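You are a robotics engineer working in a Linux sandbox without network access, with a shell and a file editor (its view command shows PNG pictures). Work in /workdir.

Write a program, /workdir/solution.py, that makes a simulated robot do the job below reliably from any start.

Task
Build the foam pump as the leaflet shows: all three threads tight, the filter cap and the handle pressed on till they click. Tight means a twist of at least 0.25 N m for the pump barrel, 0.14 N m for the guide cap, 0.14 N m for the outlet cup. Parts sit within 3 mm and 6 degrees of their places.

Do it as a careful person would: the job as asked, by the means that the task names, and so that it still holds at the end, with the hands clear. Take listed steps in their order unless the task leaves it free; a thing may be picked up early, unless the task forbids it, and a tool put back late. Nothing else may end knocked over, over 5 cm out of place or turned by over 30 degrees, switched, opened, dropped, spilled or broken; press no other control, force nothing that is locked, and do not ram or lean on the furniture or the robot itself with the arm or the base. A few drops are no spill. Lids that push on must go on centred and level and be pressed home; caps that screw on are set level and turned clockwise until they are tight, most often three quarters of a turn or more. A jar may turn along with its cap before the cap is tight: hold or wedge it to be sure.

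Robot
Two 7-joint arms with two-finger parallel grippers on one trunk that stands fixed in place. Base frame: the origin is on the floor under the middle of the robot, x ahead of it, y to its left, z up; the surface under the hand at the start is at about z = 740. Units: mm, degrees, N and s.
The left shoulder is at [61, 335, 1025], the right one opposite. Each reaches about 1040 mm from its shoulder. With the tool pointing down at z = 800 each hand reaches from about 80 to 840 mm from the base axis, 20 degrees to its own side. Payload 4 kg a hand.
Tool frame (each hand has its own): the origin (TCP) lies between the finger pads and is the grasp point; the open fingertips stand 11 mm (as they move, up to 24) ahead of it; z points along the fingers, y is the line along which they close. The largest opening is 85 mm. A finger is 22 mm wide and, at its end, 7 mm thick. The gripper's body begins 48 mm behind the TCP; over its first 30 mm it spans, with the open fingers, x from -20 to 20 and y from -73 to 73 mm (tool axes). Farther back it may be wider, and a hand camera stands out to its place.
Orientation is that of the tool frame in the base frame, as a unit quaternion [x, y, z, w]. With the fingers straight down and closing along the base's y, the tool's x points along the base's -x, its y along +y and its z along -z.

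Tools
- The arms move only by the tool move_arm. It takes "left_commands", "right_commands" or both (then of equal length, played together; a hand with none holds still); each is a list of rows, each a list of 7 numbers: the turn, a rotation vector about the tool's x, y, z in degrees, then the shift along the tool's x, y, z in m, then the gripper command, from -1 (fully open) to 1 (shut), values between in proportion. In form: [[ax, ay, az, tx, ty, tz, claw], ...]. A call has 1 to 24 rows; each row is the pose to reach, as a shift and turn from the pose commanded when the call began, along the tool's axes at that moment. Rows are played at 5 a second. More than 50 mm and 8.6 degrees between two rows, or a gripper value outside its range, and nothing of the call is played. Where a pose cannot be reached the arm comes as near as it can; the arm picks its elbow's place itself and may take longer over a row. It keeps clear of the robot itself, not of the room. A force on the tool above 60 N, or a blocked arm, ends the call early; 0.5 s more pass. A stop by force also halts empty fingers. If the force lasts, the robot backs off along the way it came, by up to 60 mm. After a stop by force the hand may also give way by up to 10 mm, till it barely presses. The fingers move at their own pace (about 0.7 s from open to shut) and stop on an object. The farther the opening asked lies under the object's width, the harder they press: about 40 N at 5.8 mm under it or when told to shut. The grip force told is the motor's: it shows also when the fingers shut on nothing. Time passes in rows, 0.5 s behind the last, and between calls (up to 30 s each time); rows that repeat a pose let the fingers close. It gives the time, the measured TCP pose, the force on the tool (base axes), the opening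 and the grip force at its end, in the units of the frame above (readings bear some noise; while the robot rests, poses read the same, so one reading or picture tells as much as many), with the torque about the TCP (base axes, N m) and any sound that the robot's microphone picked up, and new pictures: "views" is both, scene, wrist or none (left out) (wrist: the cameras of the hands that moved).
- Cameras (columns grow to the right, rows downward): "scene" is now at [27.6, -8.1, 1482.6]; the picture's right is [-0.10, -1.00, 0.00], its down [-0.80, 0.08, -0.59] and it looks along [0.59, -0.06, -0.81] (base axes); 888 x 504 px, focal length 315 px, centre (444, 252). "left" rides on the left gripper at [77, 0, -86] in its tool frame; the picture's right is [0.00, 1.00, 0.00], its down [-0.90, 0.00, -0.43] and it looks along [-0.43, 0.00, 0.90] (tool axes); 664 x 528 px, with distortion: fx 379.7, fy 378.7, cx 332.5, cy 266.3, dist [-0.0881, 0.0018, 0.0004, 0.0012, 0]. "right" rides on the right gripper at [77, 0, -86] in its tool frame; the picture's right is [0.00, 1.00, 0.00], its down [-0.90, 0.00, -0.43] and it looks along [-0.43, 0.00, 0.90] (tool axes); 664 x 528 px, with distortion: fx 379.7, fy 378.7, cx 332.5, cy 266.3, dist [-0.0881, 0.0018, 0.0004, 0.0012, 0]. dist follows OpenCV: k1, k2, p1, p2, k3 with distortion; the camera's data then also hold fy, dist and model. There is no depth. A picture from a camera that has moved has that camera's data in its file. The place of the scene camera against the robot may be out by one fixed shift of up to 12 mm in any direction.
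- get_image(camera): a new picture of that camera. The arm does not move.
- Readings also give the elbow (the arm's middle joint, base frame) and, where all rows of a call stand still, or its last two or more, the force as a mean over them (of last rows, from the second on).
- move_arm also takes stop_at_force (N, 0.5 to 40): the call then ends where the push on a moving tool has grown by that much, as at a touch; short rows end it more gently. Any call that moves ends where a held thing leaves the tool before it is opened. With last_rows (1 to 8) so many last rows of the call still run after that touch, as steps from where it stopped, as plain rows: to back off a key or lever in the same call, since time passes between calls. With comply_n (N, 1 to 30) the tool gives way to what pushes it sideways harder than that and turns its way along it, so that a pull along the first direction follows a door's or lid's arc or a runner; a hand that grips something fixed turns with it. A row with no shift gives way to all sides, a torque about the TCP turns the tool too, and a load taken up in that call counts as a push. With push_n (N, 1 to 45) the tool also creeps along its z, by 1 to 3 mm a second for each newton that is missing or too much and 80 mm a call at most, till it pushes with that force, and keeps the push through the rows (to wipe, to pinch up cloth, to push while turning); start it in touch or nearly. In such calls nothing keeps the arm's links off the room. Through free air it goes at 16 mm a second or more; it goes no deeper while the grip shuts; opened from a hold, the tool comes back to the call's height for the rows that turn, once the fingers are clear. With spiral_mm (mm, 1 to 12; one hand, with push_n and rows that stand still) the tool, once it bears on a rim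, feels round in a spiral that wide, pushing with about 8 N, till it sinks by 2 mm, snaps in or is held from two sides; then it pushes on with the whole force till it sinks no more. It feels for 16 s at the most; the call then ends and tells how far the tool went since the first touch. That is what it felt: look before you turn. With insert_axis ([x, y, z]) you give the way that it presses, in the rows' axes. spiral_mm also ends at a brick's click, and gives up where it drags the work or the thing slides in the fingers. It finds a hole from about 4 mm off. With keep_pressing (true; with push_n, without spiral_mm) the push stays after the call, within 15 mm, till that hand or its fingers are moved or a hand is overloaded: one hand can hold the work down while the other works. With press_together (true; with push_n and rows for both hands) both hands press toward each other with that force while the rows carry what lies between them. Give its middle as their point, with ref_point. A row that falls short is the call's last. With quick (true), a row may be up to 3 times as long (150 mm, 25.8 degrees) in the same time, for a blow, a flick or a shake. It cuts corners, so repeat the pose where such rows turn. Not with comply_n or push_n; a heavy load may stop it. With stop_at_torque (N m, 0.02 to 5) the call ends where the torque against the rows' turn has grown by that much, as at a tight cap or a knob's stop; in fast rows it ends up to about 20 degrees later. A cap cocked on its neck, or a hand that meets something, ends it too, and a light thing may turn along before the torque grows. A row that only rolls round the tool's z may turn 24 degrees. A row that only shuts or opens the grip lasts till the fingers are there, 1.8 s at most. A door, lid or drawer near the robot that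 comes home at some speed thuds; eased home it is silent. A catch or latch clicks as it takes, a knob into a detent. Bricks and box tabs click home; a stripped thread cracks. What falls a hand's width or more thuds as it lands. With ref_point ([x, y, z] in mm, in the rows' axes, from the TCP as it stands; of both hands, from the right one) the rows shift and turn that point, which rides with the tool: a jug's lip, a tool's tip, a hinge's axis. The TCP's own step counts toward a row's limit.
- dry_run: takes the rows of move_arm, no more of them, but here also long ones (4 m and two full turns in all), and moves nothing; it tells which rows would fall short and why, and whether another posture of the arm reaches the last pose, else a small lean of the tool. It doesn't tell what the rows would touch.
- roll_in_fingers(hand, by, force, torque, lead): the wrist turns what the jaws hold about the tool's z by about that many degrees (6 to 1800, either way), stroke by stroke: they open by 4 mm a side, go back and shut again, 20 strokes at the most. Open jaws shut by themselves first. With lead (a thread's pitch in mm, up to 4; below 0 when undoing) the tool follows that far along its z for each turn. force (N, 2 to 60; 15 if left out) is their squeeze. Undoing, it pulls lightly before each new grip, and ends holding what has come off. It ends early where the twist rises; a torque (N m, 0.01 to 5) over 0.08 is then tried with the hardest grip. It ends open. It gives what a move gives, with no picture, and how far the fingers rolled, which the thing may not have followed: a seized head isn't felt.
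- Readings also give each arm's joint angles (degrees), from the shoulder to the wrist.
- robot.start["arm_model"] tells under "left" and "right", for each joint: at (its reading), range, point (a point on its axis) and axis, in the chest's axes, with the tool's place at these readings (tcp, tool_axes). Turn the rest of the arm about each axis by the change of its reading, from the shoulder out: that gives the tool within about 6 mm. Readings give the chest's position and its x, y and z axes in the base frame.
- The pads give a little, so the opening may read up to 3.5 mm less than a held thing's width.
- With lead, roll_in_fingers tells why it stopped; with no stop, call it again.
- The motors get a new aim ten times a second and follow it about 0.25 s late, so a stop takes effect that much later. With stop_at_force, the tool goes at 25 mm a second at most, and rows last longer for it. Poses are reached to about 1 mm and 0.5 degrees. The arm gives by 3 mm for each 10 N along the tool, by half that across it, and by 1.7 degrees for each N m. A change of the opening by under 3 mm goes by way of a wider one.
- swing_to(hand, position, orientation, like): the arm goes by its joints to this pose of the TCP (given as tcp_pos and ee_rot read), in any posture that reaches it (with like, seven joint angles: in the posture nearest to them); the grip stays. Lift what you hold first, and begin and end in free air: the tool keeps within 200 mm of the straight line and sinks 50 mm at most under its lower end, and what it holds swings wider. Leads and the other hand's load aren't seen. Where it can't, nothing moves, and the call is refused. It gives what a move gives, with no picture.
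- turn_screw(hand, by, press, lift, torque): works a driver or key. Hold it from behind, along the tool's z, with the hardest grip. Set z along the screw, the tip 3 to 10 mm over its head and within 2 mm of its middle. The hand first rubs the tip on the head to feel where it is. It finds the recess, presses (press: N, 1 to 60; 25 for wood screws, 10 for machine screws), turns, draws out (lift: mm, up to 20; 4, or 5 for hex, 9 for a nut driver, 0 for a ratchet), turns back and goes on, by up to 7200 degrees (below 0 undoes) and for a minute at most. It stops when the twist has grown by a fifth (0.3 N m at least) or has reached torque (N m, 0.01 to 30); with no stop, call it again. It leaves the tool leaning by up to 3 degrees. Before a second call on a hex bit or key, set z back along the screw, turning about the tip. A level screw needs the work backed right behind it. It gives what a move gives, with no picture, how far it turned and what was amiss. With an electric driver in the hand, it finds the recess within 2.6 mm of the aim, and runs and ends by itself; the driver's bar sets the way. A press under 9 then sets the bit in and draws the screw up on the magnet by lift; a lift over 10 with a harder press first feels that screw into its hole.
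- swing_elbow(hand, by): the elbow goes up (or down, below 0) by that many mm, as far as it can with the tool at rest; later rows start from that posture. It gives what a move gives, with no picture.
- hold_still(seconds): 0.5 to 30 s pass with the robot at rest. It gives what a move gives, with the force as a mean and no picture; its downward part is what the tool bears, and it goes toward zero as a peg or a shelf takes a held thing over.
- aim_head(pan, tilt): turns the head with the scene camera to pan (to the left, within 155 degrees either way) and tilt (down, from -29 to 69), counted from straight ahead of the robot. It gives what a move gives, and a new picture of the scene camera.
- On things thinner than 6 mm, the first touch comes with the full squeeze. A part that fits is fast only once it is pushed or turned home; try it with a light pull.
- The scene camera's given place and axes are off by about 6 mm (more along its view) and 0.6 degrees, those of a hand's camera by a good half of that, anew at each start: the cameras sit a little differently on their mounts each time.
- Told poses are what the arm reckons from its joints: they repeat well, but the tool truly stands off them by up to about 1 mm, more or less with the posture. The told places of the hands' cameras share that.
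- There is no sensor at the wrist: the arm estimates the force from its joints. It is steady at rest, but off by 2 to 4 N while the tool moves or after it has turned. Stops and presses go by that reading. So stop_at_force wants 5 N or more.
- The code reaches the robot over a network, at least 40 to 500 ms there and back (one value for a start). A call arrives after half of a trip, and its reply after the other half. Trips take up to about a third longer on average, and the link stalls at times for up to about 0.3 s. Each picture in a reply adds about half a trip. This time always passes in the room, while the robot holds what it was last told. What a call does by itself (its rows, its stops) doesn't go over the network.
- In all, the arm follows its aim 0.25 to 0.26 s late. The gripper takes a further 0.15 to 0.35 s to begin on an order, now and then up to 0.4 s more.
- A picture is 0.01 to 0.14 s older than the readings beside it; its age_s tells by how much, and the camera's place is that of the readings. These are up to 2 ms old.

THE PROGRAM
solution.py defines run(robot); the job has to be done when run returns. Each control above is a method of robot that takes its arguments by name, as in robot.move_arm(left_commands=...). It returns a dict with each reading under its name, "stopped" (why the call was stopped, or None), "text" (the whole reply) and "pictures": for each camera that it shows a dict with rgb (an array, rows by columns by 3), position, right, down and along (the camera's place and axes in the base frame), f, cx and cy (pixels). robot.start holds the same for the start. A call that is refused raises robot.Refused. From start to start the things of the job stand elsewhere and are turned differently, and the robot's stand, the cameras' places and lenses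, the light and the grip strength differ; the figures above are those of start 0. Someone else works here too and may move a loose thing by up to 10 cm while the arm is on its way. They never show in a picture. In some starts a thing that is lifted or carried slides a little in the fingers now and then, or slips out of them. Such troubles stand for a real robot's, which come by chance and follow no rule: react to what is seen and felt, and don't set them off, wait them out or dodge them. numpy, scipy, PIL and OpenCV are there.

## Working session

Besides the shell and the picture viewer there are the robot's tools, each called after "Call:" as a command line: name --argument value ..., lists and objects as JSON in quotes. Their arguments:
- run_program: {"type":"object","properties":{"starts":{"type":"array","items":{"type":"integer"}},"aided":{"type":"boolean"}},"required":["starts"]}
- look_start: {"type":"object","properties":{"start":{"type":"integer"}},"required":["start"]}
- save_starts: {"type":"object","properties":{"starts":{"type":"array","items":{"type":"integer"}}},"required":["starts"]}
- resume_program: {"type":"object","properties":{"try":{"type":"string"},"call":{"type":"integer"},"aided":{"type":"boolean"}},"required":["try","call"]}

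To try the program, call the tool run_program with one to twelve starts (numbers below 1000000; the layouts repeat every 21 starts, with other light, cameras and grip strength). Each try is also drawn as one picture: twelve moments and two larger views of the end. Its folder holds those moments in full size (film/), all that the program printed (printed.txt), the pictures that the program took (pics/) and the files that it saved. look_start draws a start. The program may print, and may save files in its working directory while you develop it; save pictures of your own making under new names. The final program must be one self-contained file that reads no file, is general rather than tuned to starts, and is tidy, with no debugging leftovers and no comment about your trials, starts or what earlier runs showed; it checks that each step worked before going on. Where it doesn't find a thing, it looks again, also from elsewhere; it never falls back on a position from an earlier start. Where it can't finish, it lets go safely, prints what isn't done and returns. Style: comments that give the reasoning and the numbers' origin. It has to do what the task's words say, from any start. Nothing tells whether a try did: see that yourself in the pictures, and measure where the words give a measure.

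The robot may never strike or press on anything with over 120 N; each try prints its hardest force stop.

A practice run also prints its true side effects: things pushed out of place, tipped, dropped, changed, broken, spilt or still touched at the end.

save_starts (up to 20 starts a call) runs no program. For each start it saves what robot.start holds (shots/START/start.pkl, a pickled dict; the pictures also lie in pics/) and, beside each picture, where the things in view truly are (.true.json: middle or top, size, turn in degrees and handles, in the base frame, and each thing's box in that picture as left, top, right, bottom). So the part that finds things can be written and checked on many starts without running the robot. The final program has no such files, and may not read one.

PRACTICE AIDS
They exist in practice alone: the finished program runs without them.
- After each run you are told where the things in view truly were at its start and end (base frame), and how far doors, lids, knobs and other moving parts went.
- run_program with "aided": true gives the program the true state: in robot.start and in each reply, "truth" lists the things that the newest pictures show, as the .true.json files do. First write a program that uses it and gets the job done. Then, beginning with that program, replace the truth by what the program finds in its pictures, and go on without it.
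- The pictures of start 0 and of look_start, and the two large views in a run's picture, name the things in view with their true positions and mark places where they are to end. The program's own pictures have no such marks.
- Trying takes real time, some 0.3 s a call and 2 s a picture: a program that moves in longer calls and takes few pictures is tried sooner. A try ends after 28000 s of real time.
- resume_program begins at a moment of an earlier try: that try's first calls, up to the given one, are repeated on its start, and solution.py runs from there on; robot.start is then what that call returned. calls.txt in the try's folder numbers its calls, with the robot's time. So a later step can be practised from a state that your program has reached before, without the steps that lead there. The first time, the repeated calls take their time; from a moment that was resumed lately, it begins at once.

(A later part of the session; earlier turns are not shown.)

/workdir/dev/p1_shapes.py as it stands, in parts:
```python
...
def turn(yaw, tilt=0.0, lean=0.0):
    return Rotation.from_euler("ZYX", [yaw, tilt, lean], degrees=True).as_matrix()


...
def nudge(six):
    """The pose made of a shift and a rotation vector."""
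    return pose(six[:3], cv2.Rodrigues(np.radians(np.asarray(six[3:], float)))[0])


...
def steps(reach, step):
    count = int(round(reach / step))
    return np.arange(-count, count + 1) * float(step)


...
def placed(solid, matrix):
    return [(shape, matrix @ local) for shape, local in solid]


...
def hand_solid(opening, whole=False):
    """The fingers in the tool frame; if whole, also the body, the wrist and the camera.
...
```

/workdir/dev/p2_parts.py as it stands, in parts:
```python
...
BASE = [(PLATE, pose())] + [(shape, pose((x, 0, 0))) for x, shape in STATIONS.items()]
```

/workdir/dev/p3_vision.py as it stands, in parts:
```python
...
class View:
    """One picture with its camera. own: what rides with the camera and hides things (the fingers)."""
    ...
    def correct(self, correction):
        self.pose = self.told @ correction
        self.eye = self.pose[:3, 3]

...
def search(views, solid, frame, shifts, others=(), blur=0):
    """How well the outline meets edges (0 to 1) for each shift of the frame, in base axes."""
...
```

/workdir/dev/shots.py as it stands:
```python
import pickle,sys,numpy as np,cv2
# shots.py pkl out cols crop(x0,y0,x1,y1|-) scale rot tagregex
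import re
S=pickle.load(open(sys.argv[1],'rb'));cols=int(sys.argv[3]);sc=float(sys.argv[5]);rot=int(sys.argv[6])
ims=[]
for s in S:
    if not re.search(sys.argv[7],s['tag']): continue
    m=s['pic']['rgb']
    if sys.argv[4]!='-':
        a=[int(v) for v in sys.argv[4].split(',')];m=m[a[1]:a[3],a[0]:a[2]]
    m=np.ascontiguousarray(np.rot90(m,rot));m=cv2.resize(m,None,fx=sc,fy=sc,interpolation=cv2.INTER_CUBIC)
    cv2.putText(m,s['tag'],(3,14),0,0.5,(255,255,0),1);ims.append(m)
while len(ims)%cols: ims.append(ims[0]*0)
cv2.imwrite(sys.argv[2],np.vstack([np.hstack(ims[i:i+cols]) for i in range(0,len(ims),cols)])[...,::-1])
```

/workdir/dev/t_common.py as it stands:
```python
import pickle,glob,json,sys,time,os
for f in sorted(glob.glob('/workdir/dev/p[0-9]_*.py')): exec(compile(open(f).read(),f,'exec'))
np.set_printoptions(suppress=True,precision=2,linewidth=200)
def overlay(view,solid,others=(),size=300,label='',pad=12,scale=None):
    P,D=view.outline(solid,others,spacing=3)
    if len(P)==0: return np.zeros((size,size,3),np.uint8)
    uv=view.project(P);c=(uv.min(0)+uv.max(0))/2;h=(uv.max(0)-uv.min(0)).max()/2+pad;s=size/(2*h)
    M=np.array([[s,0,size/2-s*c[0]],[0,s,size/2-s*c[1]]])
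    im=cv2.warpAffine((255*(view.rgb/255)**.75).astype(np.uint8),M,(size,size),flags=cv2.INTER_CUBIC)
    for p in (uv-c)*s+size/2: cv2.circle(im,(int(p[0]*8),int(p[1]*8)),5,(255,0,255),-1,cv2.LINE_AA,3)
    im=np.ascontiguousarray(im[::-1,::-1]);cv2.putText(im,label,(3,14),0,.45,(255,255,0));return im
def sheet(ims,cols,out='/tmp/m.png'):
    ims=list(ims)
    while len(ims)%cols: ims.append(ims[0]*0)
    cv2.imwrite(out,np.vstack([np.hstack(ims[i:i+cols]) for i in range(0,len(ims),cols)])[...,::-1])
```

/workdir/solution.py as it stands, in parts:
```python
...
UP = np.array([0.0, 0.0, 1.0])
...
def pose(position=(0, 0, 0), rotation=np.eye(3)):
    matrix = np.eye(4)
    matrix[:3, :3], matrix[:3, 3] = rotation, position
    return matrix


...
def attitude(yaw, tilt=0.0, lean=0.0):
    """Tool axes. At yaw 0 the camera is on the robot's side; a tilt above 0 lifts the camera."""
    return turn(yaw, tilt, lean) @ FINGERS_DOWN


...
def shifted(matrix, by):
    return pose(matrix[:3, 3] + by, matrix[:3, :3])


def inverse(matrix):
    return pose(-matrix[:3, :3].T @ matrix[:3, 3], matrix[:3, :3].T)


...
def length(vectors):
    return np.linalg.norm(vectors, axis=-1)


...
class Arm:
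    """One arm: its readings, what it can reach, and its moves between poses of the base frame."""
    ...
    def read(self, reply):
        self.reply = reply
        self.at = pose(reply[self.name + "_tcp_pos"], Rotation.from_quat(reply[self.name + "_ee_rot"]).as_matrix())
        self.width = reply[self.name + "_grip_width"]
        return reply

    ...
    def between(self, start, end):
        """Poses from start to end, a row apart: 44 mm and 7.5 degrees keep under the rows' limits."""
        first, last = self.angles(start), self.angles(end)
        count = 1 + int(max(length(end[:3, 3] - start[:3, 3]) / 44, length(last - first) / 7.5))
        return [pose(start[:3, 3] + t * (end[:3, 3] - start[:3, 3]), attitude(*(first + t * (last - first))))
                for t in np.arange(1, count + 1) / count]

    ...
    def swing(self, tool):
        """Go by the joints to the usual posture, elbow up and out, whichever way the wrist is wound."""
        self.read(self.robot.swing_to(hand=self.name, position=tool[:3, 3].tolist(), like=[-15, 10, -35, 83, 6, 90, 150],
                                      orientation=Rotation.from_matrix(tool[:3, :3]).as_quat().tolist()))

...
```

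```bash
cd /workdir; cut -c1-150 runs/007_start1/printed.txt | head -36; grep -h touch runs/007*/printed.txt | cut -c1-110; cd dev; python3 shots.py ../runs/007_start2/shots.pkl /tmp/m.png 3 - 1 2 's[12]$|cal1'
```

```text
1.9 [-17.6, 9.1, -34.0, 82.7, 4.9, 89.4, 158.9]
4.0 [-17.6, 9.4, -34.7, 82.5, 5.5, 89.7, 158.6]
5.0 left s1 True [ 0.5 -0.4 -0.1] [-0.22 -0.24 -0.04] [-17.0, 9.4, -34.1, 82.5, 5.5, 89.6, 158.3] None
6.2 right s1 True [ 0.1 -0.1 -0.3] [-0.34  0.01  0.16] [-17.9, 9.4, -34.6, 82.6, 5.1, 89.6, 158.4] None
9.2 left s2 True [ 0.1 -0.1 -1.5] [-0.25  0.48  0.32] [-9.0, 24.6, -29.0, 70.4, 20.0, 75.9, 145.9] None
11.3 right s2 True [ 0.8 -0.2  0.1] [ 0.12  0.14 -0.06] [-9.3, 24.4, -29.5, 70.5, 20.2, 75.7, 145.5] None
15.8 left park True [ 0.  -1.4 -0.7] [ 0.15 -0.31 -0.16] [-43.2, 8.5, -14.8, 87.8, 2.2, 83.7, 158.0] None
19.0 right park True [-1.5  0.9  0.2] [0.   0.   0.16] [-43.8, 8.6, -15.3, 87.5, 2.3, 84.2, 158.3] None
24.0 left  True [-0.39  1.52  2.5 ] [ 0.24  0.09 -0.03] [21.2, 56.2, -31.7, 39.8, 25.7, 88.6, 150.7] None
26.0 left cal True [-1.19 -1.18 -1.6 ] [ 0.13  0.1  -0.03] [20.3, 58.5, -31.2, 47.3, 26.5, 79.5, 148.6] None
29.9 left cal True [ 0.68 -0.69  0.3 ] [ 0.02  0.16 -0.17] [24.4, 52.3, -13.9, 52.5, 11.2, 76.3, 65.7] None
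33.7 left cal True [ 0.09  0.78 -0.1 ] [0.01 0.11 0.32] [33.8, 50.3, 5.4, 58.2, -4.3, 71.7, -17.1] None
36.1 left  True [-0.7 -0.4  0.6] [ 0.46 -0.05 -0.14] [32.3, 48.9, 5.1, 72.0, -4.1, 59.5, -15.4] None
37.2 left again True [ 0.1 -0.1 -0.3] [-0.13 -0.1  -0.14] [31.8, 48.9, 4.8, 72.1, -4.4, 59.2, -15.0] None
38.3 left again True [ 0.1 -0.1 -0.2] [-0.13 -0.1  -0.14] [31.9, 48.9, 4.8, 72.1, -4.4, 59.2, -15.0] None
39.4 left again True [0.  0.6 0.5] [-0.08  0.35  0.32] [31.9, 48.5, 4.8, 72.9, -4.1, 58.4, -14.6] None
40.6 left  True [-0.3 -0.1  0.5] [-0.13 -0.1  -0.14] [31.8, 51.6, 4.5, 73.7, -4.5, 55.0, -14.8] None
touch [570.   40.3 781. ] 19.6 24.338991968816472 756.6610080311835 [0.6, 0.0, 0.0] stopped in row 1 (left hand): the force on the tool changed by as 
44.2 left  True [-0.1  0.4  0. ] [-0.22  0.14  0.43] [31.7, 42.6, 4.7, 64.9, -3.5, 72.4, -15.2] None
48.3 left park True [-1.  -0.4  1. ] [ 0.16  0.2  -0.05] [-72.9, 14.0, -53.6, 86.3, 10.9, 85.5, 149.2] None
52.1 right  True [-0.89  1.28 -0.3 ] [-0.03  0.34 -0.07] [21.6, 56.7, -32.0, 39.2, 26.2, 89.0, 150.5] None
54.2 right cal True [ 0.41 -0.92 -0.1 ] [-0.08 -0.35  0.04] [19.9, 58.2, -31.5, 48.0, 27.0, 79.0, 148.4] None
58.1 right cal True [ 0.28 -0.01  0.9 ] [ 0.11 -0.23 -0.06] [24.3, 52.3, -14.2, 52.6, 11.7, 76.4, 65.8] None
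62.2 right cal True [ 0.39 -0.38 -0.2 ] [ 0.35 -0.08  0.04] [33.4, 50.4, 4.8, 58.0, -4.3, 71.8, -17.3] None
64.6 right  True [-0.2  0.4 -0.6] [-0.33 -0.15 -0.19] [32.0, 49.0, 4.6, 72.0, -3.8, 59.4, -15.3] None
65.6 right again True [ 0.8 -0.4  0.4] [0.23 0.02 0.38] [31.6, 48.8, 4.4, 72.2, -4.1, 59.0, -15.3] None
66.7 right again True [-0.8 -0.3 -0.7] [ 0.07  0.47 -0.19] [31.9, 48.5, 4.5, 73.1, -3.9, 58.0, -15.1] None
67.8 right again True [0.2 0.5 0.5] [-0.33 -0.15 -0.19] [32.0, 49.0, 4.6, 71.8, -3.8, 59.5, -15.3] None
69.0 right  True [ 0.1 -0.6 -0.2] [0.22 0.14 0.38] [31.5, 51.5, 4.2, 74.0, -4.3, 54.5, -15.1] None
touch [569.3 -40.  781.3] 20.4 24.307591120199774 756.9924088798002 [-1.5, -1.0, 1.0] stopped in row 1 (right hand): the force on the tool changed by 
72.7 right  True [0.7 0.4 0.3] [-0.46 -0.05  0.38] [31.9, 43.1, 4.7, 64.1, -3.0, 73.1, -16.3] None
76.8 right park True [ 2.6 -0.9 -1.8] [-0.52  0.24 -0.46] [-75.5, 15.9, -58.5, 86.2, 13.0, 85.4, 147.5] None
{'stopped': None, 'text': 'left hand would fall short: row 2 (row 2: joint 4 at its end (1 is at the shoulder); short by 583.0 mm and 0.0 degrees; no 
wall 74.47806024551392
touch [570.   40.3 781. ] 19.6 24.338991968816472 756.6610080311835 [0.6, 0.0, 0.0] stopped in row 1 (left han
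touch [569.3 -40.  781.3] 20.4 24.307591120199774 756.9924088798002 [-1.5, -1.0, 1.0] stopped in row 1 (right 
touch [570.  -59.7 781. ] 19.8 24.331405006331387 756.6685949936686 [-1.0, 0.5, 1.3] stopped in row 1 (left ha
touch [ 569.4 -140.6  781.2] 19.8 24.331405006331387 756.8685949936687 [-0.3, -1.3, 0.3] stopped in row 1 (rig
touch [570.1  -9.7 781.2] 19.6 24.338991968816472 756.8610080311836 [-0.3, 0.7, 1.5] stopped in row 1 (left ha
touch [570.2 -90.4 781.3] 20.0 24.323642591866054 756.9763574081339 [-1.2, 0.2, 1.1] stopped in row 1 (right h
touch [570.   -9.9 781.2] 19.6 24.338991968816472 756.8610080311836 [-0.3, -0.4, 2.3] stopped in row 1 (left h
touch [569.  -90.2 780.5] 19.6 24.338991968816472 756.1610080311835 [-1.1, -1.0, 2.7] stopped in row 1 (right 
```

View /tmp/m.png

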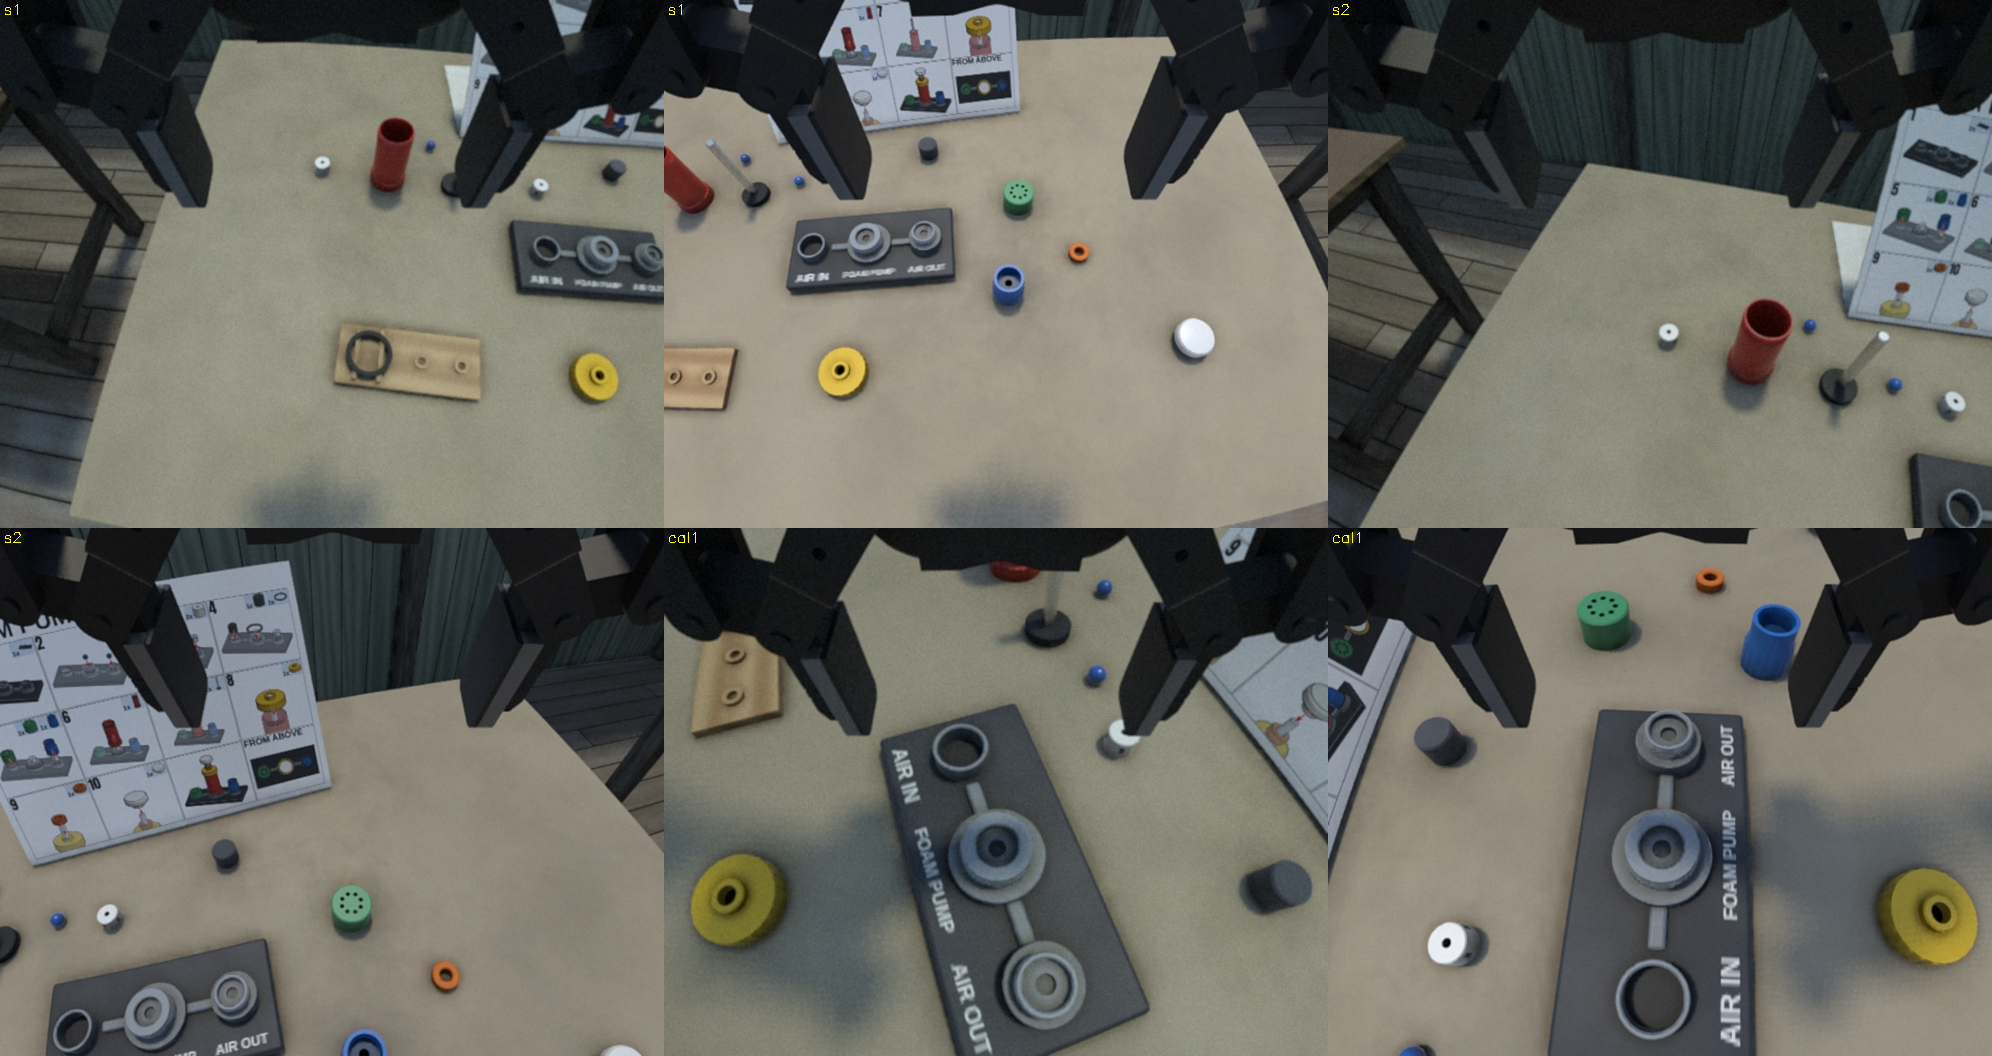

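```bash
cd /workdir/dev; cat > e5.py <<'EOF'
def run(robot):
    np.set_printoptions(suppress=True,precision=2,linewidth=200)
    a=Arm(robot,'left');a.swing(pose((420,260,1130),attitude(5)))
    aim=[pose((420,260,1130),attitude(5))]
    def go(T,tag,step=44,hold=0,**kw):
        n=max(len(a.between(aim[0],T)),int(np.ceil(length(T[:3,3]-aim[0][:3,3])/step-1e-6)))
        s=inverse(aim[0])@T;rv=Rotation.from_matrix(s[:3,:3]).as_rotvec(degrees=True)
        rows=[[*(rv*i/n),*(s[:3,3]*i/n/1000),-1] for i in range(1,n+1)];rows+=rows[-1:]*hold
        a.read(robot.move_arm(left_commands=np.array(rows).tolist(),**kw));aim[0]=T
        e=a.at@inverse(T)
        print(f"{tag:12s}",a.at[:3,3]-T[:3,3],Rotation.from_matrix(e[:3,:3]).as_rotvec(degrees=True),a.reply['left_joint angles'],a.reply['left_wrist_force'],a.reply['clock'])
    for P in (pose((605,0,950),attitude(30)),pose((640,30,930),attitude(90)),pose((500,200,930),attitude(60))):
        go(P,'far');go(P,'same');go(P,'same',hold=3)
        for d in(0.5,1,2,3,5,10,20):
            go(shifted(P,UP*d),f'up{d}');go(P,'back')
        go(shifted(P,UP*20),'up20');go(P,'slow',stop_at_force=10)
        go(shifted(P,UP*20),'up20');go(P,'step2',step=2)
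        for i in range(1,6): go(shifted(P,[.4*i,0,0]),f'x{.4*i:.1f}')
    print('end');print();print()
EOF
cat p1_*.py p2_*.py p3_*.py p4_*.py e5.py > ../solution.py
```

```text
(no output)
```

Call:
run_program --starts '[1]'

```text
start 1: the program ran to its end; ended at 102 s after 79 calls; force stops 0; side effects: none; picture: runs/008_start1/film.png
truly, at the start (base frame, mm): marble middle [732.0, 160.0, 748.0], turned -14.0 degrees; valve cage middle [678.0, 336.0, 750.0], turned -87.0 degrees; marble middle [467.0, 120.0, 748.0], turned -123.0 degrees; valve cage middle [389.0, 203.0, 750.0], turned 147.0 degrees; barrel seal middle [530.0, 295.0, 760.0], turned -81.0 degrees; piston middle [827.0, 263.0, 803.0], turned -45.0 degrees; rubber buffer middle [368.0, -346.0, 745.0], turned 59.0 degrees; air filter middle [608.0, -328.0, 753.0], turned -177.0 degrees; pump barrel middle [649.0, 194.0, 792.0], turned 98.0 degrees; guide cap middle [571.0, -211.0, 751.0], turned 125.0 degrees; pump handle middle [762.0, -369.0, 753.0], turned -14.0 degrees; outlet cup middle [678.0, -233.0, 763.0], turned 120.0 degrees; filter cap middle [751.0, -61.0, 755.0], turned -56.0 degrees; parts board middle [538.0, 244.0, 749.0], turned -81.0 degrees; foam pump base middle [605.0, 0.0, 763.0], turned -90.0 degrees
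truly, at the end (base frame, mm): marble middle [732.0, 160.0, 748.0], turned -14.0 degrees; valve cage middle [678.0, 336.0, 750.0], turned -87.0 degrees; marble middle [467.0, 120.0, 748.0], turned -123.0 degrees; valve cage middle [389.0, 203.0, 750.0], turned 147.0 degrees; barrel seal middle [530.0, 295.0, 760.0], turned -81.0 degrees; piston middle [827.0, 263.0, 803.0], turned -45.0 degrees; rubber buffer middle [368.0, -346.0, 745.0], turned 59.0 degrees; air filter middle [608.0, -328.0, 753.0], turned -177.0 degrees; pump barrel middle [649.0, 194.0, 792.0], turned 98.0 degrees; guide cap middle [571.0, -211.0, 751.0], turned 125.0 degrees; pump handle middle [762.0, -369.0, 753.0], turned -14.0 degrees; outlet cup middle [678.0, -233.0, 763.0], turned 120.0 degrees; filter cap middle [751.0, -61.0, 755.0], turned -56.0 degrees; parts board middle [538.0, 244.0, 749.0], turned -81.0 degrees; foam pump base middle [605.0, 0.0, 763.0], turned -90.0 degrees
1.3] 75.5
back         [-0.8  0.  -0.4] [0.1  0.06 0.  ] [0.4, 29.0, -24.0, 93.6, 13.2, 60.3, 91.7] [1.5, 1.0, -1.1] 76.6
up1          [-0.7 -0.2 -0.2] [0.1  0.06 0.  ] [0.3, 28.9, -24.0, 93.5, 13.2, 60.5, 91.7] [1.5, 0.9, -0.8] 77.7
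back         [-0.7  0.  -0.3] [0.1  0.06 0.  ] [0.4, 29.0, -24.0, 93.6, 13.2, 60.3, 91.7] [1.4, 0.6, -0.8] 78.8
up2          [ 0.3 -0.1 -0.2] [0.1  0.06 0.  ] [0.3, 29.0, -24.1, 93.2, 13.2, 60.7, 91.8] [1.1, 1.0, -0.8] 79.9
back         [ 0.2  0.  -0.4] [0.1  0.06 0.  ] [0.4, 29.1, -24.0, 93.4, 13.3, 60.4, 91.7] [1.7, 0.8, -0.5] 81.0
up3          [ 0.3 -0.2 -0.1] [0.1  0.06 0.  ] [0.3, 28.9, -24.1, 93.1, 13.1, 60.9, 91.8] [1.2, 0.6, -0.7] 82.1
back         [-0.6 -0.1 -0.1] [0.1  0.06 0.  ] [0.3, 29.0, -24.0, 93.5, 13.2, 60.4, 91.7] [1.3, 1.3, -0.5] 83.2
up5          [-0.4  0.2  0.1] [ 0.06 -0.1   0.  ] [0.2, 28.6, -24.2, 93.1, 13.0, 61.1, 91.9] [1.4, 1.3, -1.5] 84.3
back         [-0.4  0.1 -0.1] [0.1  0.06 0.  ] [0.3, 29.0, -24.1, 93.5, 13.3, 60.4, 91.7] [1.3, 0.6, -1.0] 85.4
up10         [-0.7  0.2  0.6] [ 0.06 -0.1   0.  ] [0.1, 28.2, -24.3, 92.6, 12.8, 61.9, 92.0] [1.1, 0.2, -1.4] 86.5
back         [-0.6 -0.1 -0.4] [0.2  0.11 0.  ] [0.3, 29.1, -24.1, 93.5, 13.3, 60.4, 91.6] [1.2, 0.7, -0.9] 87.5
up20         [-0.7  0.  -0.3] [ 0.06 -0.1   0.  ] [-0.1, 27.6, -24.6, 91.7, 12.5, 63.4, 92.3] [1.7, 0.1, -1.8] 88.6
back         [-0.4 -0.3  0.1] [0.2  0.11 0.  ] [0.3, 29.1, -24.2, 93.4, 13.3, 60.5, 91.6] [1.6, 0.1, -0.8] 89.7
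up20         [-0.1 -0.2  0.2] [ 0.06 -0.1   0.  ] [-0.1, 27.6, -24.7, 91.6, 12.6, 63.5, 92.3] [2.2, -0.4, -0.9] 90.8
slow         [-0.4 -0.3 -0.3] [0.2  0.11 0.  ] [0.3, 29.1, -24.3, 93.5, 13.4, 60.4, 91.5] [-1.5, 0.5, 1.0] 92.5
up20         [-0.4 -0.1  0.4] [ 0.06 -0.1   0.  ] [-0.2, 27.7, -24.8, 91.5, 12.6, 63.6, 92.2] [0.5, 1.0, 0.2] 93.6
step2        [-0.4  0.3  0.3] [0.1  0.06 0.  ] [0.1, 29.1, -24.4, 93.4, 13.4, 60.5, 91.6] [-0.1, 0.4, 1.5] 96.5
x0.4         [-0.6  0.2  0.6] [0.1  0.06 0.  ] [0.1, 29.0, -24.4, 93.4, 13.4, 60.5, 91.6] [-0.2, 0.4, 1.6] 97.7
x0.8         [ 0.2  0.2 -0.5] [0.1  0.06 0.  ] [0.1, 29.2, -24.3, 93.3, 13.5, 60.4, 91.6] [-0.3, 0.4, 1.7] 98.7
x1.2         [-0.3  0.2 -0.4] [0.1  0.06 0.  ] [0.1, 29.2, -24.3, 93.3, 13.5, 60.4, 91.6] [-0.4, 0.5, 1.6] 99.8
x1.6         [-0.7  0.2 -0.4] [0.1  0.06 0.  ] [0.1, 29.2, -24.3, 93.3, 13.5, 60.4, 91.6] [-0.5, 0.6, 1.5] 100.9
x2.0         [-0.2  0.1 -0.4] [0.1  0.06 0.  ] [0.1, 29.3, -24.3, 93.1, 13.5, 60.5, 91.6] [-0.4, 0.7, 1.4] 102.0
end
```

```bash
cd /workdir; cut -c1-150 runs/008_start1/printed.txt | head -62
```

```text
far          [-0.3 -0.2  0. ] [0.22 0.06 0.13] [22.9, 52.8, -25.1, 44.5, 19.9, 85.9, 109.7] [0.2, -0.5, -0.4] 4.5
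same         [-0.1  0.3 -0.3] [ 0.14 -0.08  0.02] [22.8, 52.6, -25.1, 45.1, 20.0, 85.3, 109.7] [-0.2, -0.5, -0.6] 5.6
same         [-0.1  0.3 -0.4] [ 0.14 -0.08  0.02] [22.8, 52.6, -25.1, 45.1, 20.0, 85.4, 109.7] [0.0, -0.4, -0.6] 7.3
up0.5        [-0.3  0.3 -0.1] [ 0.14 -0.08  0.02] [22.8, 52.6, -25.1, 44.9, 19.9, 85.5, 109.7] [-0.2, -0.6, -0.7] 8.5
back         [-0.3  0.3  0.4] [ 0.14 -0.08  0.02] [22.8, 52.6, -25.1, 44.9, 19.9, 85.5, 109.7] [-0.1, -0.5, -0.7] 9.6
up1          [-0.3  0.3 -0.6] [ 0.14 -0.08  0.02] [22.8, 52.6, -25.1, 44.9, 19.9, 85.5, 109.7] [0.0, -0.6, -0.7] 10.6
back         [-0.2  0.3  0.4] [ 0.14 -0.08  0.02] [22.8, 52.6, -25.1, 44.9, 19.9, 85.5, 109.7] [-0.2, -0.5, -0.5] 11.7
up2          [-0.4  0.1 -0.3] [ 0.14 -0.08  0.02] [22.8, 52.6, -25.1, 44.8, 19.9, 85.7, 109.8] [-0.4, -0.7, -0.3] 12.8
back         [-0.2  0.2  0. ] [ 0.14 -0.08  0.02] [22.7, 52.6, -25.1, 45.0, 19.9, 85.4, 109.7] [0.0, -0.7, -0.5] 13.8
up3          [-0.4  0.1 -0.1] [ 0.06 -0.22  0.02] [22.8, 52.5, -25.1, 44.7, 19.9, 85.9, 109.8] [-0.1, -1.3, -1.0] 14.9
back         [-0.3  0.3 -0.2] [ 0.14 -0.08  0.02] [22.7, 52.6, -25.1, 45.1, 19.9, 85.4, 109.7] [-0.6, -1.1, -1.0] 16.0
up5          [-0.3  0.4 -0.1] [ 0.17 -0.19 -0.09] [22.8, 52.4, -25.1, 44.5, 19.9, 86.1, 109.9] [-0.7, -1.1, -0.8] 17.2
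back         [-0.2 -0.  -0.1] [ 0.14 -0.08  0.02] [22.8, 52.6, -25.1, 45.0, 19.9, 85.5, 109.7] [-0.6, -1.0, 0.0] 18.2
up10         [-0.2  0.2  0.4] [ 0.06 -0.22 -0.09] [22.9, 52.4, -25.1, 43.6, 19.8, 87.0, 110.1] [-1.0, -0.5, -0.6] 19.3
back         [-0.1  0.  -0.3] [ 0.14 -0.08  0.02] [22.8, 52.7, -25.1, 45.0, 19.9, 85.5, 109.7] [-0.2, -1.4, -0.4] 20.4
up20         [ 0.   0.2 -0.5] [ 0.03 -0.11 -0.09] [23.2, 52.3, -25.1, 42.0, 19.8, 88.6, 110.4] [-0.8, -1.0, -0.2] 21.5
back         [-0.1  0.6  0.6] [ 0.06 -0.22  0.02] [22.7, 52.5, -25.1, 45.0, 19.9, 85.4, 109.8] [0.0, -1.6, 0.3] 22.6
up20         [ 0.  -0.3 -0.1] [ 0.11  0.03 -0.09] [23.2, 52.3, -25.1, 41.9, 19.7, 88.7, 110.4] [-1.0, -1.3, -0.8] 23.7
slow         [0.2 0.6 0.1] [ 0.14 -0.08  0.02] [22.7, 52.6, -25.0, 45.0, 19.9, 85.5, 109.8] [0.4, 0.0, 0.9] 25.4
up20         [-0.6 -0.2  0.2] [ 0.17 -0.19  0.02] [23.2, 52.1, -25.1, 42.1, 19.7, 88.6, 110.3] [0.2, 0.3, -0.3] 26.6
step2        [-0.3 -0.2  0.1] [ 0.14 -0.08  0.02] [22.8, 52.6, -25.0, 45.0, 19.9, 85.5, 109.8] [-0.2, 1.4, -0.2] 29.5
x0.4         [-0.6 -0.4  0.4] [ 0.17 -0.19  0.02] [22.8, 52.6, -25.0, 45.0, 19.8, 85.5, 109.8] [-0.3, 1.6, 0.0] 30.6
x0.8         [-0.1 -0.5  0.2] [ 0.17 -0.19  0.02] [22.9, 52.8, -25.0, 44.6, 19.9, 85.6, 109.9] [-0.2, 0.9, -0.1] 31.7
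x1.2         [-0.4 -0.4  0.3] [ 0.17 -0.19  0.02] [22.9, 52.7, -25.0, 44.6, 19.9, 85.6, 109.9] [-0.1, 0.9, -0.1] 32.9
x1.6         [ 0.2 -0.4  0.5] [ 0.17 -0.19  0.02] [22.9, 52.9, -25.0, 44.2, 19.9, 85.8, 110.0] [-0.8, 0.8, -0.2] 33.9
x2.0         [-0.4 -0.4  0.3] [ 0.17 -0.19  0.02] [22.9, 52.9, -24.9, 44.3, 19.9, 85.8, 110.0] [-0.6, 0.7, -0.2] 35.0
far          [-0.1  0.1 -0.6] [-0.16  0.16  0.16] [22.8, 54.9, -13.7, 41.6, 10.9, 84.5, 58.0] [-0.9, 0.3, 1.4] 37.7
same         [-0.2  0.1 -0.4] [-0.24  0.24  0.  ] [22.8, 54.8, -13.7, 41.7, 11.0, 84.4, 58.1] [-1.1, 0.2, 1.4] 38.8
same         [-0.2  0.1 -0.5] [-0.24  0.24  0.  ] [22.8, 54.8, -13.7, 41.7, 11.0, 84.4, 58.1] [-1.1, 0.1, 1.4] 40.5
up0.5        [-0.4  0.1  0. ] [-0.24  0.24  0.  ] [22.8, 54.8, -13.7, 41.5, 11.0, 84.6, 58.1] [-1.1, 0.1, 0.9] 41.5
back         [-0.3 -0.1 -0.2] [-0.24  0.24  0.  ] [22.8, 54.8, -13.7, 41.6, 11.0, 84.5, 58.1] [-1.3, 0.1, 1.0] 42.6
up1          [-0.4  0.1  0.1] [-0.24  0.24  0.  ] [22.8, 54.8, -13.7, 41.4, 11.0, 84.7, 58.1] [-1.0, 0.4, 0.8] 43.7
back         [-0.3 -0.1  0. ] [-0.24  0.24  0.  ] [22.8, 54.8, -13.7, 41.5, 11.0, 84.5, 58.1] [-0.9, 0.5, 1.3] 44.8
up2          [-0.3 -0.1  0. ] [-0.24  0.24  0.  ] [22.8, 54.8, -13.7, 41.3, 11.0, 84.9, 58.1] [-1.4, 0.2, 0.6] 45.9
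back         [-0.3  0.2 -0.3] [-0.24  0.24  0.  ] [22.8, 54.9, -13.7, 41.5, 11.0, 84.5, 58.1] [-1.4, 0.8, 0.9] 47.0
up3          [-0.3  0.3  0.4] [-0.24  0.24  0.  ] [22.8, 54.7, -13.7, 41.1, 11.0, 85.1, 58.1] [-1.3, 1.6, 0.5] 48.1
back         [-0.2 -0.2 -0.1] [-0.24  0.24  0.  ] [22.8, 54.9, -13.7, 41.5, 11.0, 84.6, 58.1] [-1.0, 2.0, 1.1] 49.2
up5          [-0.4  0.   0.1] [-0.24  0.24  0.  ] [22.9, 54.7, -13.7, 41.0, 11.0, 85.3, 58.2] [-1.0, 2.4, 0.3] 50.2
back         [-0.1 -0.1  0.2] [-0.24  0.08  0.  ] [22.8, 54.9, -13.7, 41.5, 11.0, 84.6, 58.1] [-0.7, 2.1, 0.9] 51.3
up10         [-0.4  0.4  0.4] [-0.24  0.08  0.  ] [22.9, 54.5, -13.7, 40.3, 10.9, 86.1, 58.3] [-0.7, 1.0, 0.3] 52.4
back         [0.3 0.1 0.5] [-0.24  0.08  0.  ] [22.8, 54.9, -13.7, 41.4, 11.0, 84.7, 58.1] [-0.5, 0.9, -0.2] 53.5
up20         [-0.3 -0.4 -0.6] [-0.24  0.24  0.  ] [23.1, 54.6, -13.7, 38.5, 10.9, 87.8, 58.4] [-0.5, 1.0, -1.7] 54.6
back         [0.  0.1 0.8] [-0.24  0.08  0.  ] [22.8, 54.8, -13.7, 41.6, 11.0, 84.6, 58.1] [-1.5, 1.3, 1.8] 55.7
up20         [-0.5  0.1 -0.9] [-0.24  0.24  0.  ] [23.1, 54.5, -13.7, 38.7, 10.9, 87.7, 58.4] [-2.1, 0.6, 0.4] 56.8
slow         [-0.2  0.6 -0.1] [-0.24  0.24  0.  ] [22.8, 54.8, -13.7, 41.7, 11.0, 84.5, 58.1] [0.0, 0.6, 0.8] 58.5
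up20         [ 0.1  0.1 -0.2] [-0.24  0.24  0.  ] [23.0, 54.5, -13.7, 38.6, 10.8, 87.8, 58.4] [0.8, 0.7, -2.0] 59.6
step2        [ 0.   0.  -0.3] [-0.24  0.24  0.  ] [22.8, 54.9, -13.7, 41.5, 10.9, 84.5, 58.1] [0.3, 0.3, -0.6] 62.5
x0.4         [-0.4  0.   0. ] [-0.24  0.24  0.  ] [22.8, 54.8, -13.7, 41.5, 10.9, 84.5, 58.1] [0.5, 0.3, -0.7] 63.6
x0.8         [ 0.2  0.  -0.3] [-0.24  0.24  0.  ] [22.8, 55.0, -13.6, 41.1, 10.9, 84.8, 58.2] [0.4, 0.2, -0.7] 64.7
x1.2         [-0.1  0.  -0.2] [-0.24  0.24  0.  ] [22.8, 55.0, -13.6, 41.2, 11.0, 84.7, 58.2] [0.4, 0.3, -0.8] 65.8
x1.6         [-0.5  0.  -0.2] [-0.24  0.24  0.  ] [22.8, 55.0, -13.6, 41.2, 11.0, 84.7, 58.2] [0.6, 0.3, -0.9] 66.9
x2.0         [-0.2  0.1 -0.2] [-0.24  0.24  0.  ] [22.8, 55.2, -13.6, 40.7, 11.0, 85.0, 58.3] [0.3, 0.5, -1.0] 68.0
far          [ 0.4 -0.2 -0.2] [0.1  0.06 0.  ] [0.4, 29.1, -24.0, 93.4, 13.2, 60.4, 91.7] [2.2, 1.0, -0.6] 70.9
same         [ 0.4 -0.3 -0.2] [0.1  0.06 0.  ] [0.4, 29.1, -24.0, 93.4, 13.2, 60.4, 91.7] [2.2, 1.1, -0.5] 72.7
same         [ 0.4 -0.2 -0.2] [0.1  0.06 0.  ] [0.4, 29.1, -24.0, 93.4, 13.2, 60.4, 91.7] [2.2, 1.1, -0.5] 74.4
up0.5        [-0.5  0.   0.6] [0.1  0.06 0.  ] [0.3, 28.9, -24.0, 93.5, 13.2, 60.5, 91.7] [1.9, 0.8, -1.3] 75.5
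back         [-0.8  0.  -0.4] [0.1  0.06 0.  ] [0.4, 29.0, -24.0, 93.6, 13.2, 60.3, 91.7] [1.5, 1.0, -1.1] 76.6
up1          [-0.7 -0.2 -0.2] [0.1  0.06 0.  ] [0.3, 28.9, -24.0, 93.5, 13.2, 60.5, 91.7] [1.5, 0.9, -0.8] 77.7
back         [-0.7  0.  -0.3] [0.1  0.06 0.  ] [0.4, 29.0, -24.0, 93.6, 13.2, 60.3, 91.7] [1.4, 0.6, -0.8] 78.8
up2          [ 0.3 -0.1 -0.2] [0.1  0.06 0.  ] [0.3, 29.0, -24.1, 93.2, 13.2, 60.7, 91.8] [1.1, 1.0, -0.8] 79.9
back         [ 0.2  0.  -0.4] [0.1  0.06 0.  ] [0.4, 29.1, -24.0, 93.4, 13.3, 60.4, 91.7] [1.7, 0.8, -0.5] 81.0
up3          [ 0.3 -0.2 -0.1] [0.1  0.06 0.  ] [0.3, 28.9, -24.1, 93.1, 13.1, 60.9, 91.8] [1.2, 0.6, -0.7] 82.1
```

```bash
cd /workdir/dev; cat > b1.py <<'EOF'
exec(open('t_common.py').read())
from scipy.optimize import least_squares
R=[]
for st in (1,2,3,4):
    S=pickle.load(open(f'../runs/007_start{st}/shots.pkl','rb'))
    c=[t for s in S if s.get('truth') for t in s['truth'] if t['name']=='foam pump base'][0]['centre']
    for h in('left','right'):
        ss=[s for s in S if s['hand']==h and s['tag'].startswith('cal')]
        R.append(dict(name=f'{st}{h[0]}',ss=ss,c=np.array(c[:2]+[740.])))
S=pickle.load(open('../runs/005_start6/shots.pkl','rb'))
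ss=[dict(s,at={'left':pose(*s['poses']['left'])}) for s in S if s['tag'].startswith('base')]
R.append(dict(name='6l',ss=ss,c=np.array([605,-50,740.])))
for r in R:
    r['V']=[View(s['pic'],pose(),placed(hand_solid(85),s['at'][s['hand']])) for s in r['ss']]
    F=pose(r['c'],turn(-90))
    # camera shift by search
    best=None
    G=np.array(list(itertools.product(steps(8,1.),steps(8,1.),steps(10,2.))))
    tot=0
    for v in r['V'][:4]: tot=tot+search([v],BASE,F,-G@v.pose[:3,:3].T,blur=1)
    r['x']=np.r_[G[tot.argmax()],0,0,0,0,0,0,0];print(r['name'],r['x'][:3],tot.max()/len(r['V'][:4]))
pickle.dump([(r['name'],r['ss'],r['c'],r['x']) for r in R],open('/tmp/R.pkl','wb'))
ims=[]
for r in R[:4]:
    for v in r['V']: v.correct(nudge(r['x'][:6]))
    F=pose(r['c'],turn(-90))
    ims+=[overlay(r['V'][0],placed(BASE[i:i+1],F),size=480) for i in(0,1,2,3)]
sheet(ims[:12],4)
EOF
time python3 b1.py
```

```text
1l [-5. -1. -2.] 0.7379106165372474
1r [ 0. -3. -4.] 0.7497938907415765
2l [ 2.  2. -8.] 0.7144614429703351
2r [ 2.  1. -4.] 0.7682829684590714
3l [-1.  2.  0.] 0.7316330681635584
3r [-2. -2. -2.] 0.6965744253360217
4l [ 4. -1. -4.] 0.7794485079067425
4r [-1.  4. -2.] 0.7474762914019383
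6l [ 0. -1. -2.] 0.7087152318448433
real	0m8.414s
user	0m7.214s
sys	0m1.627s
```

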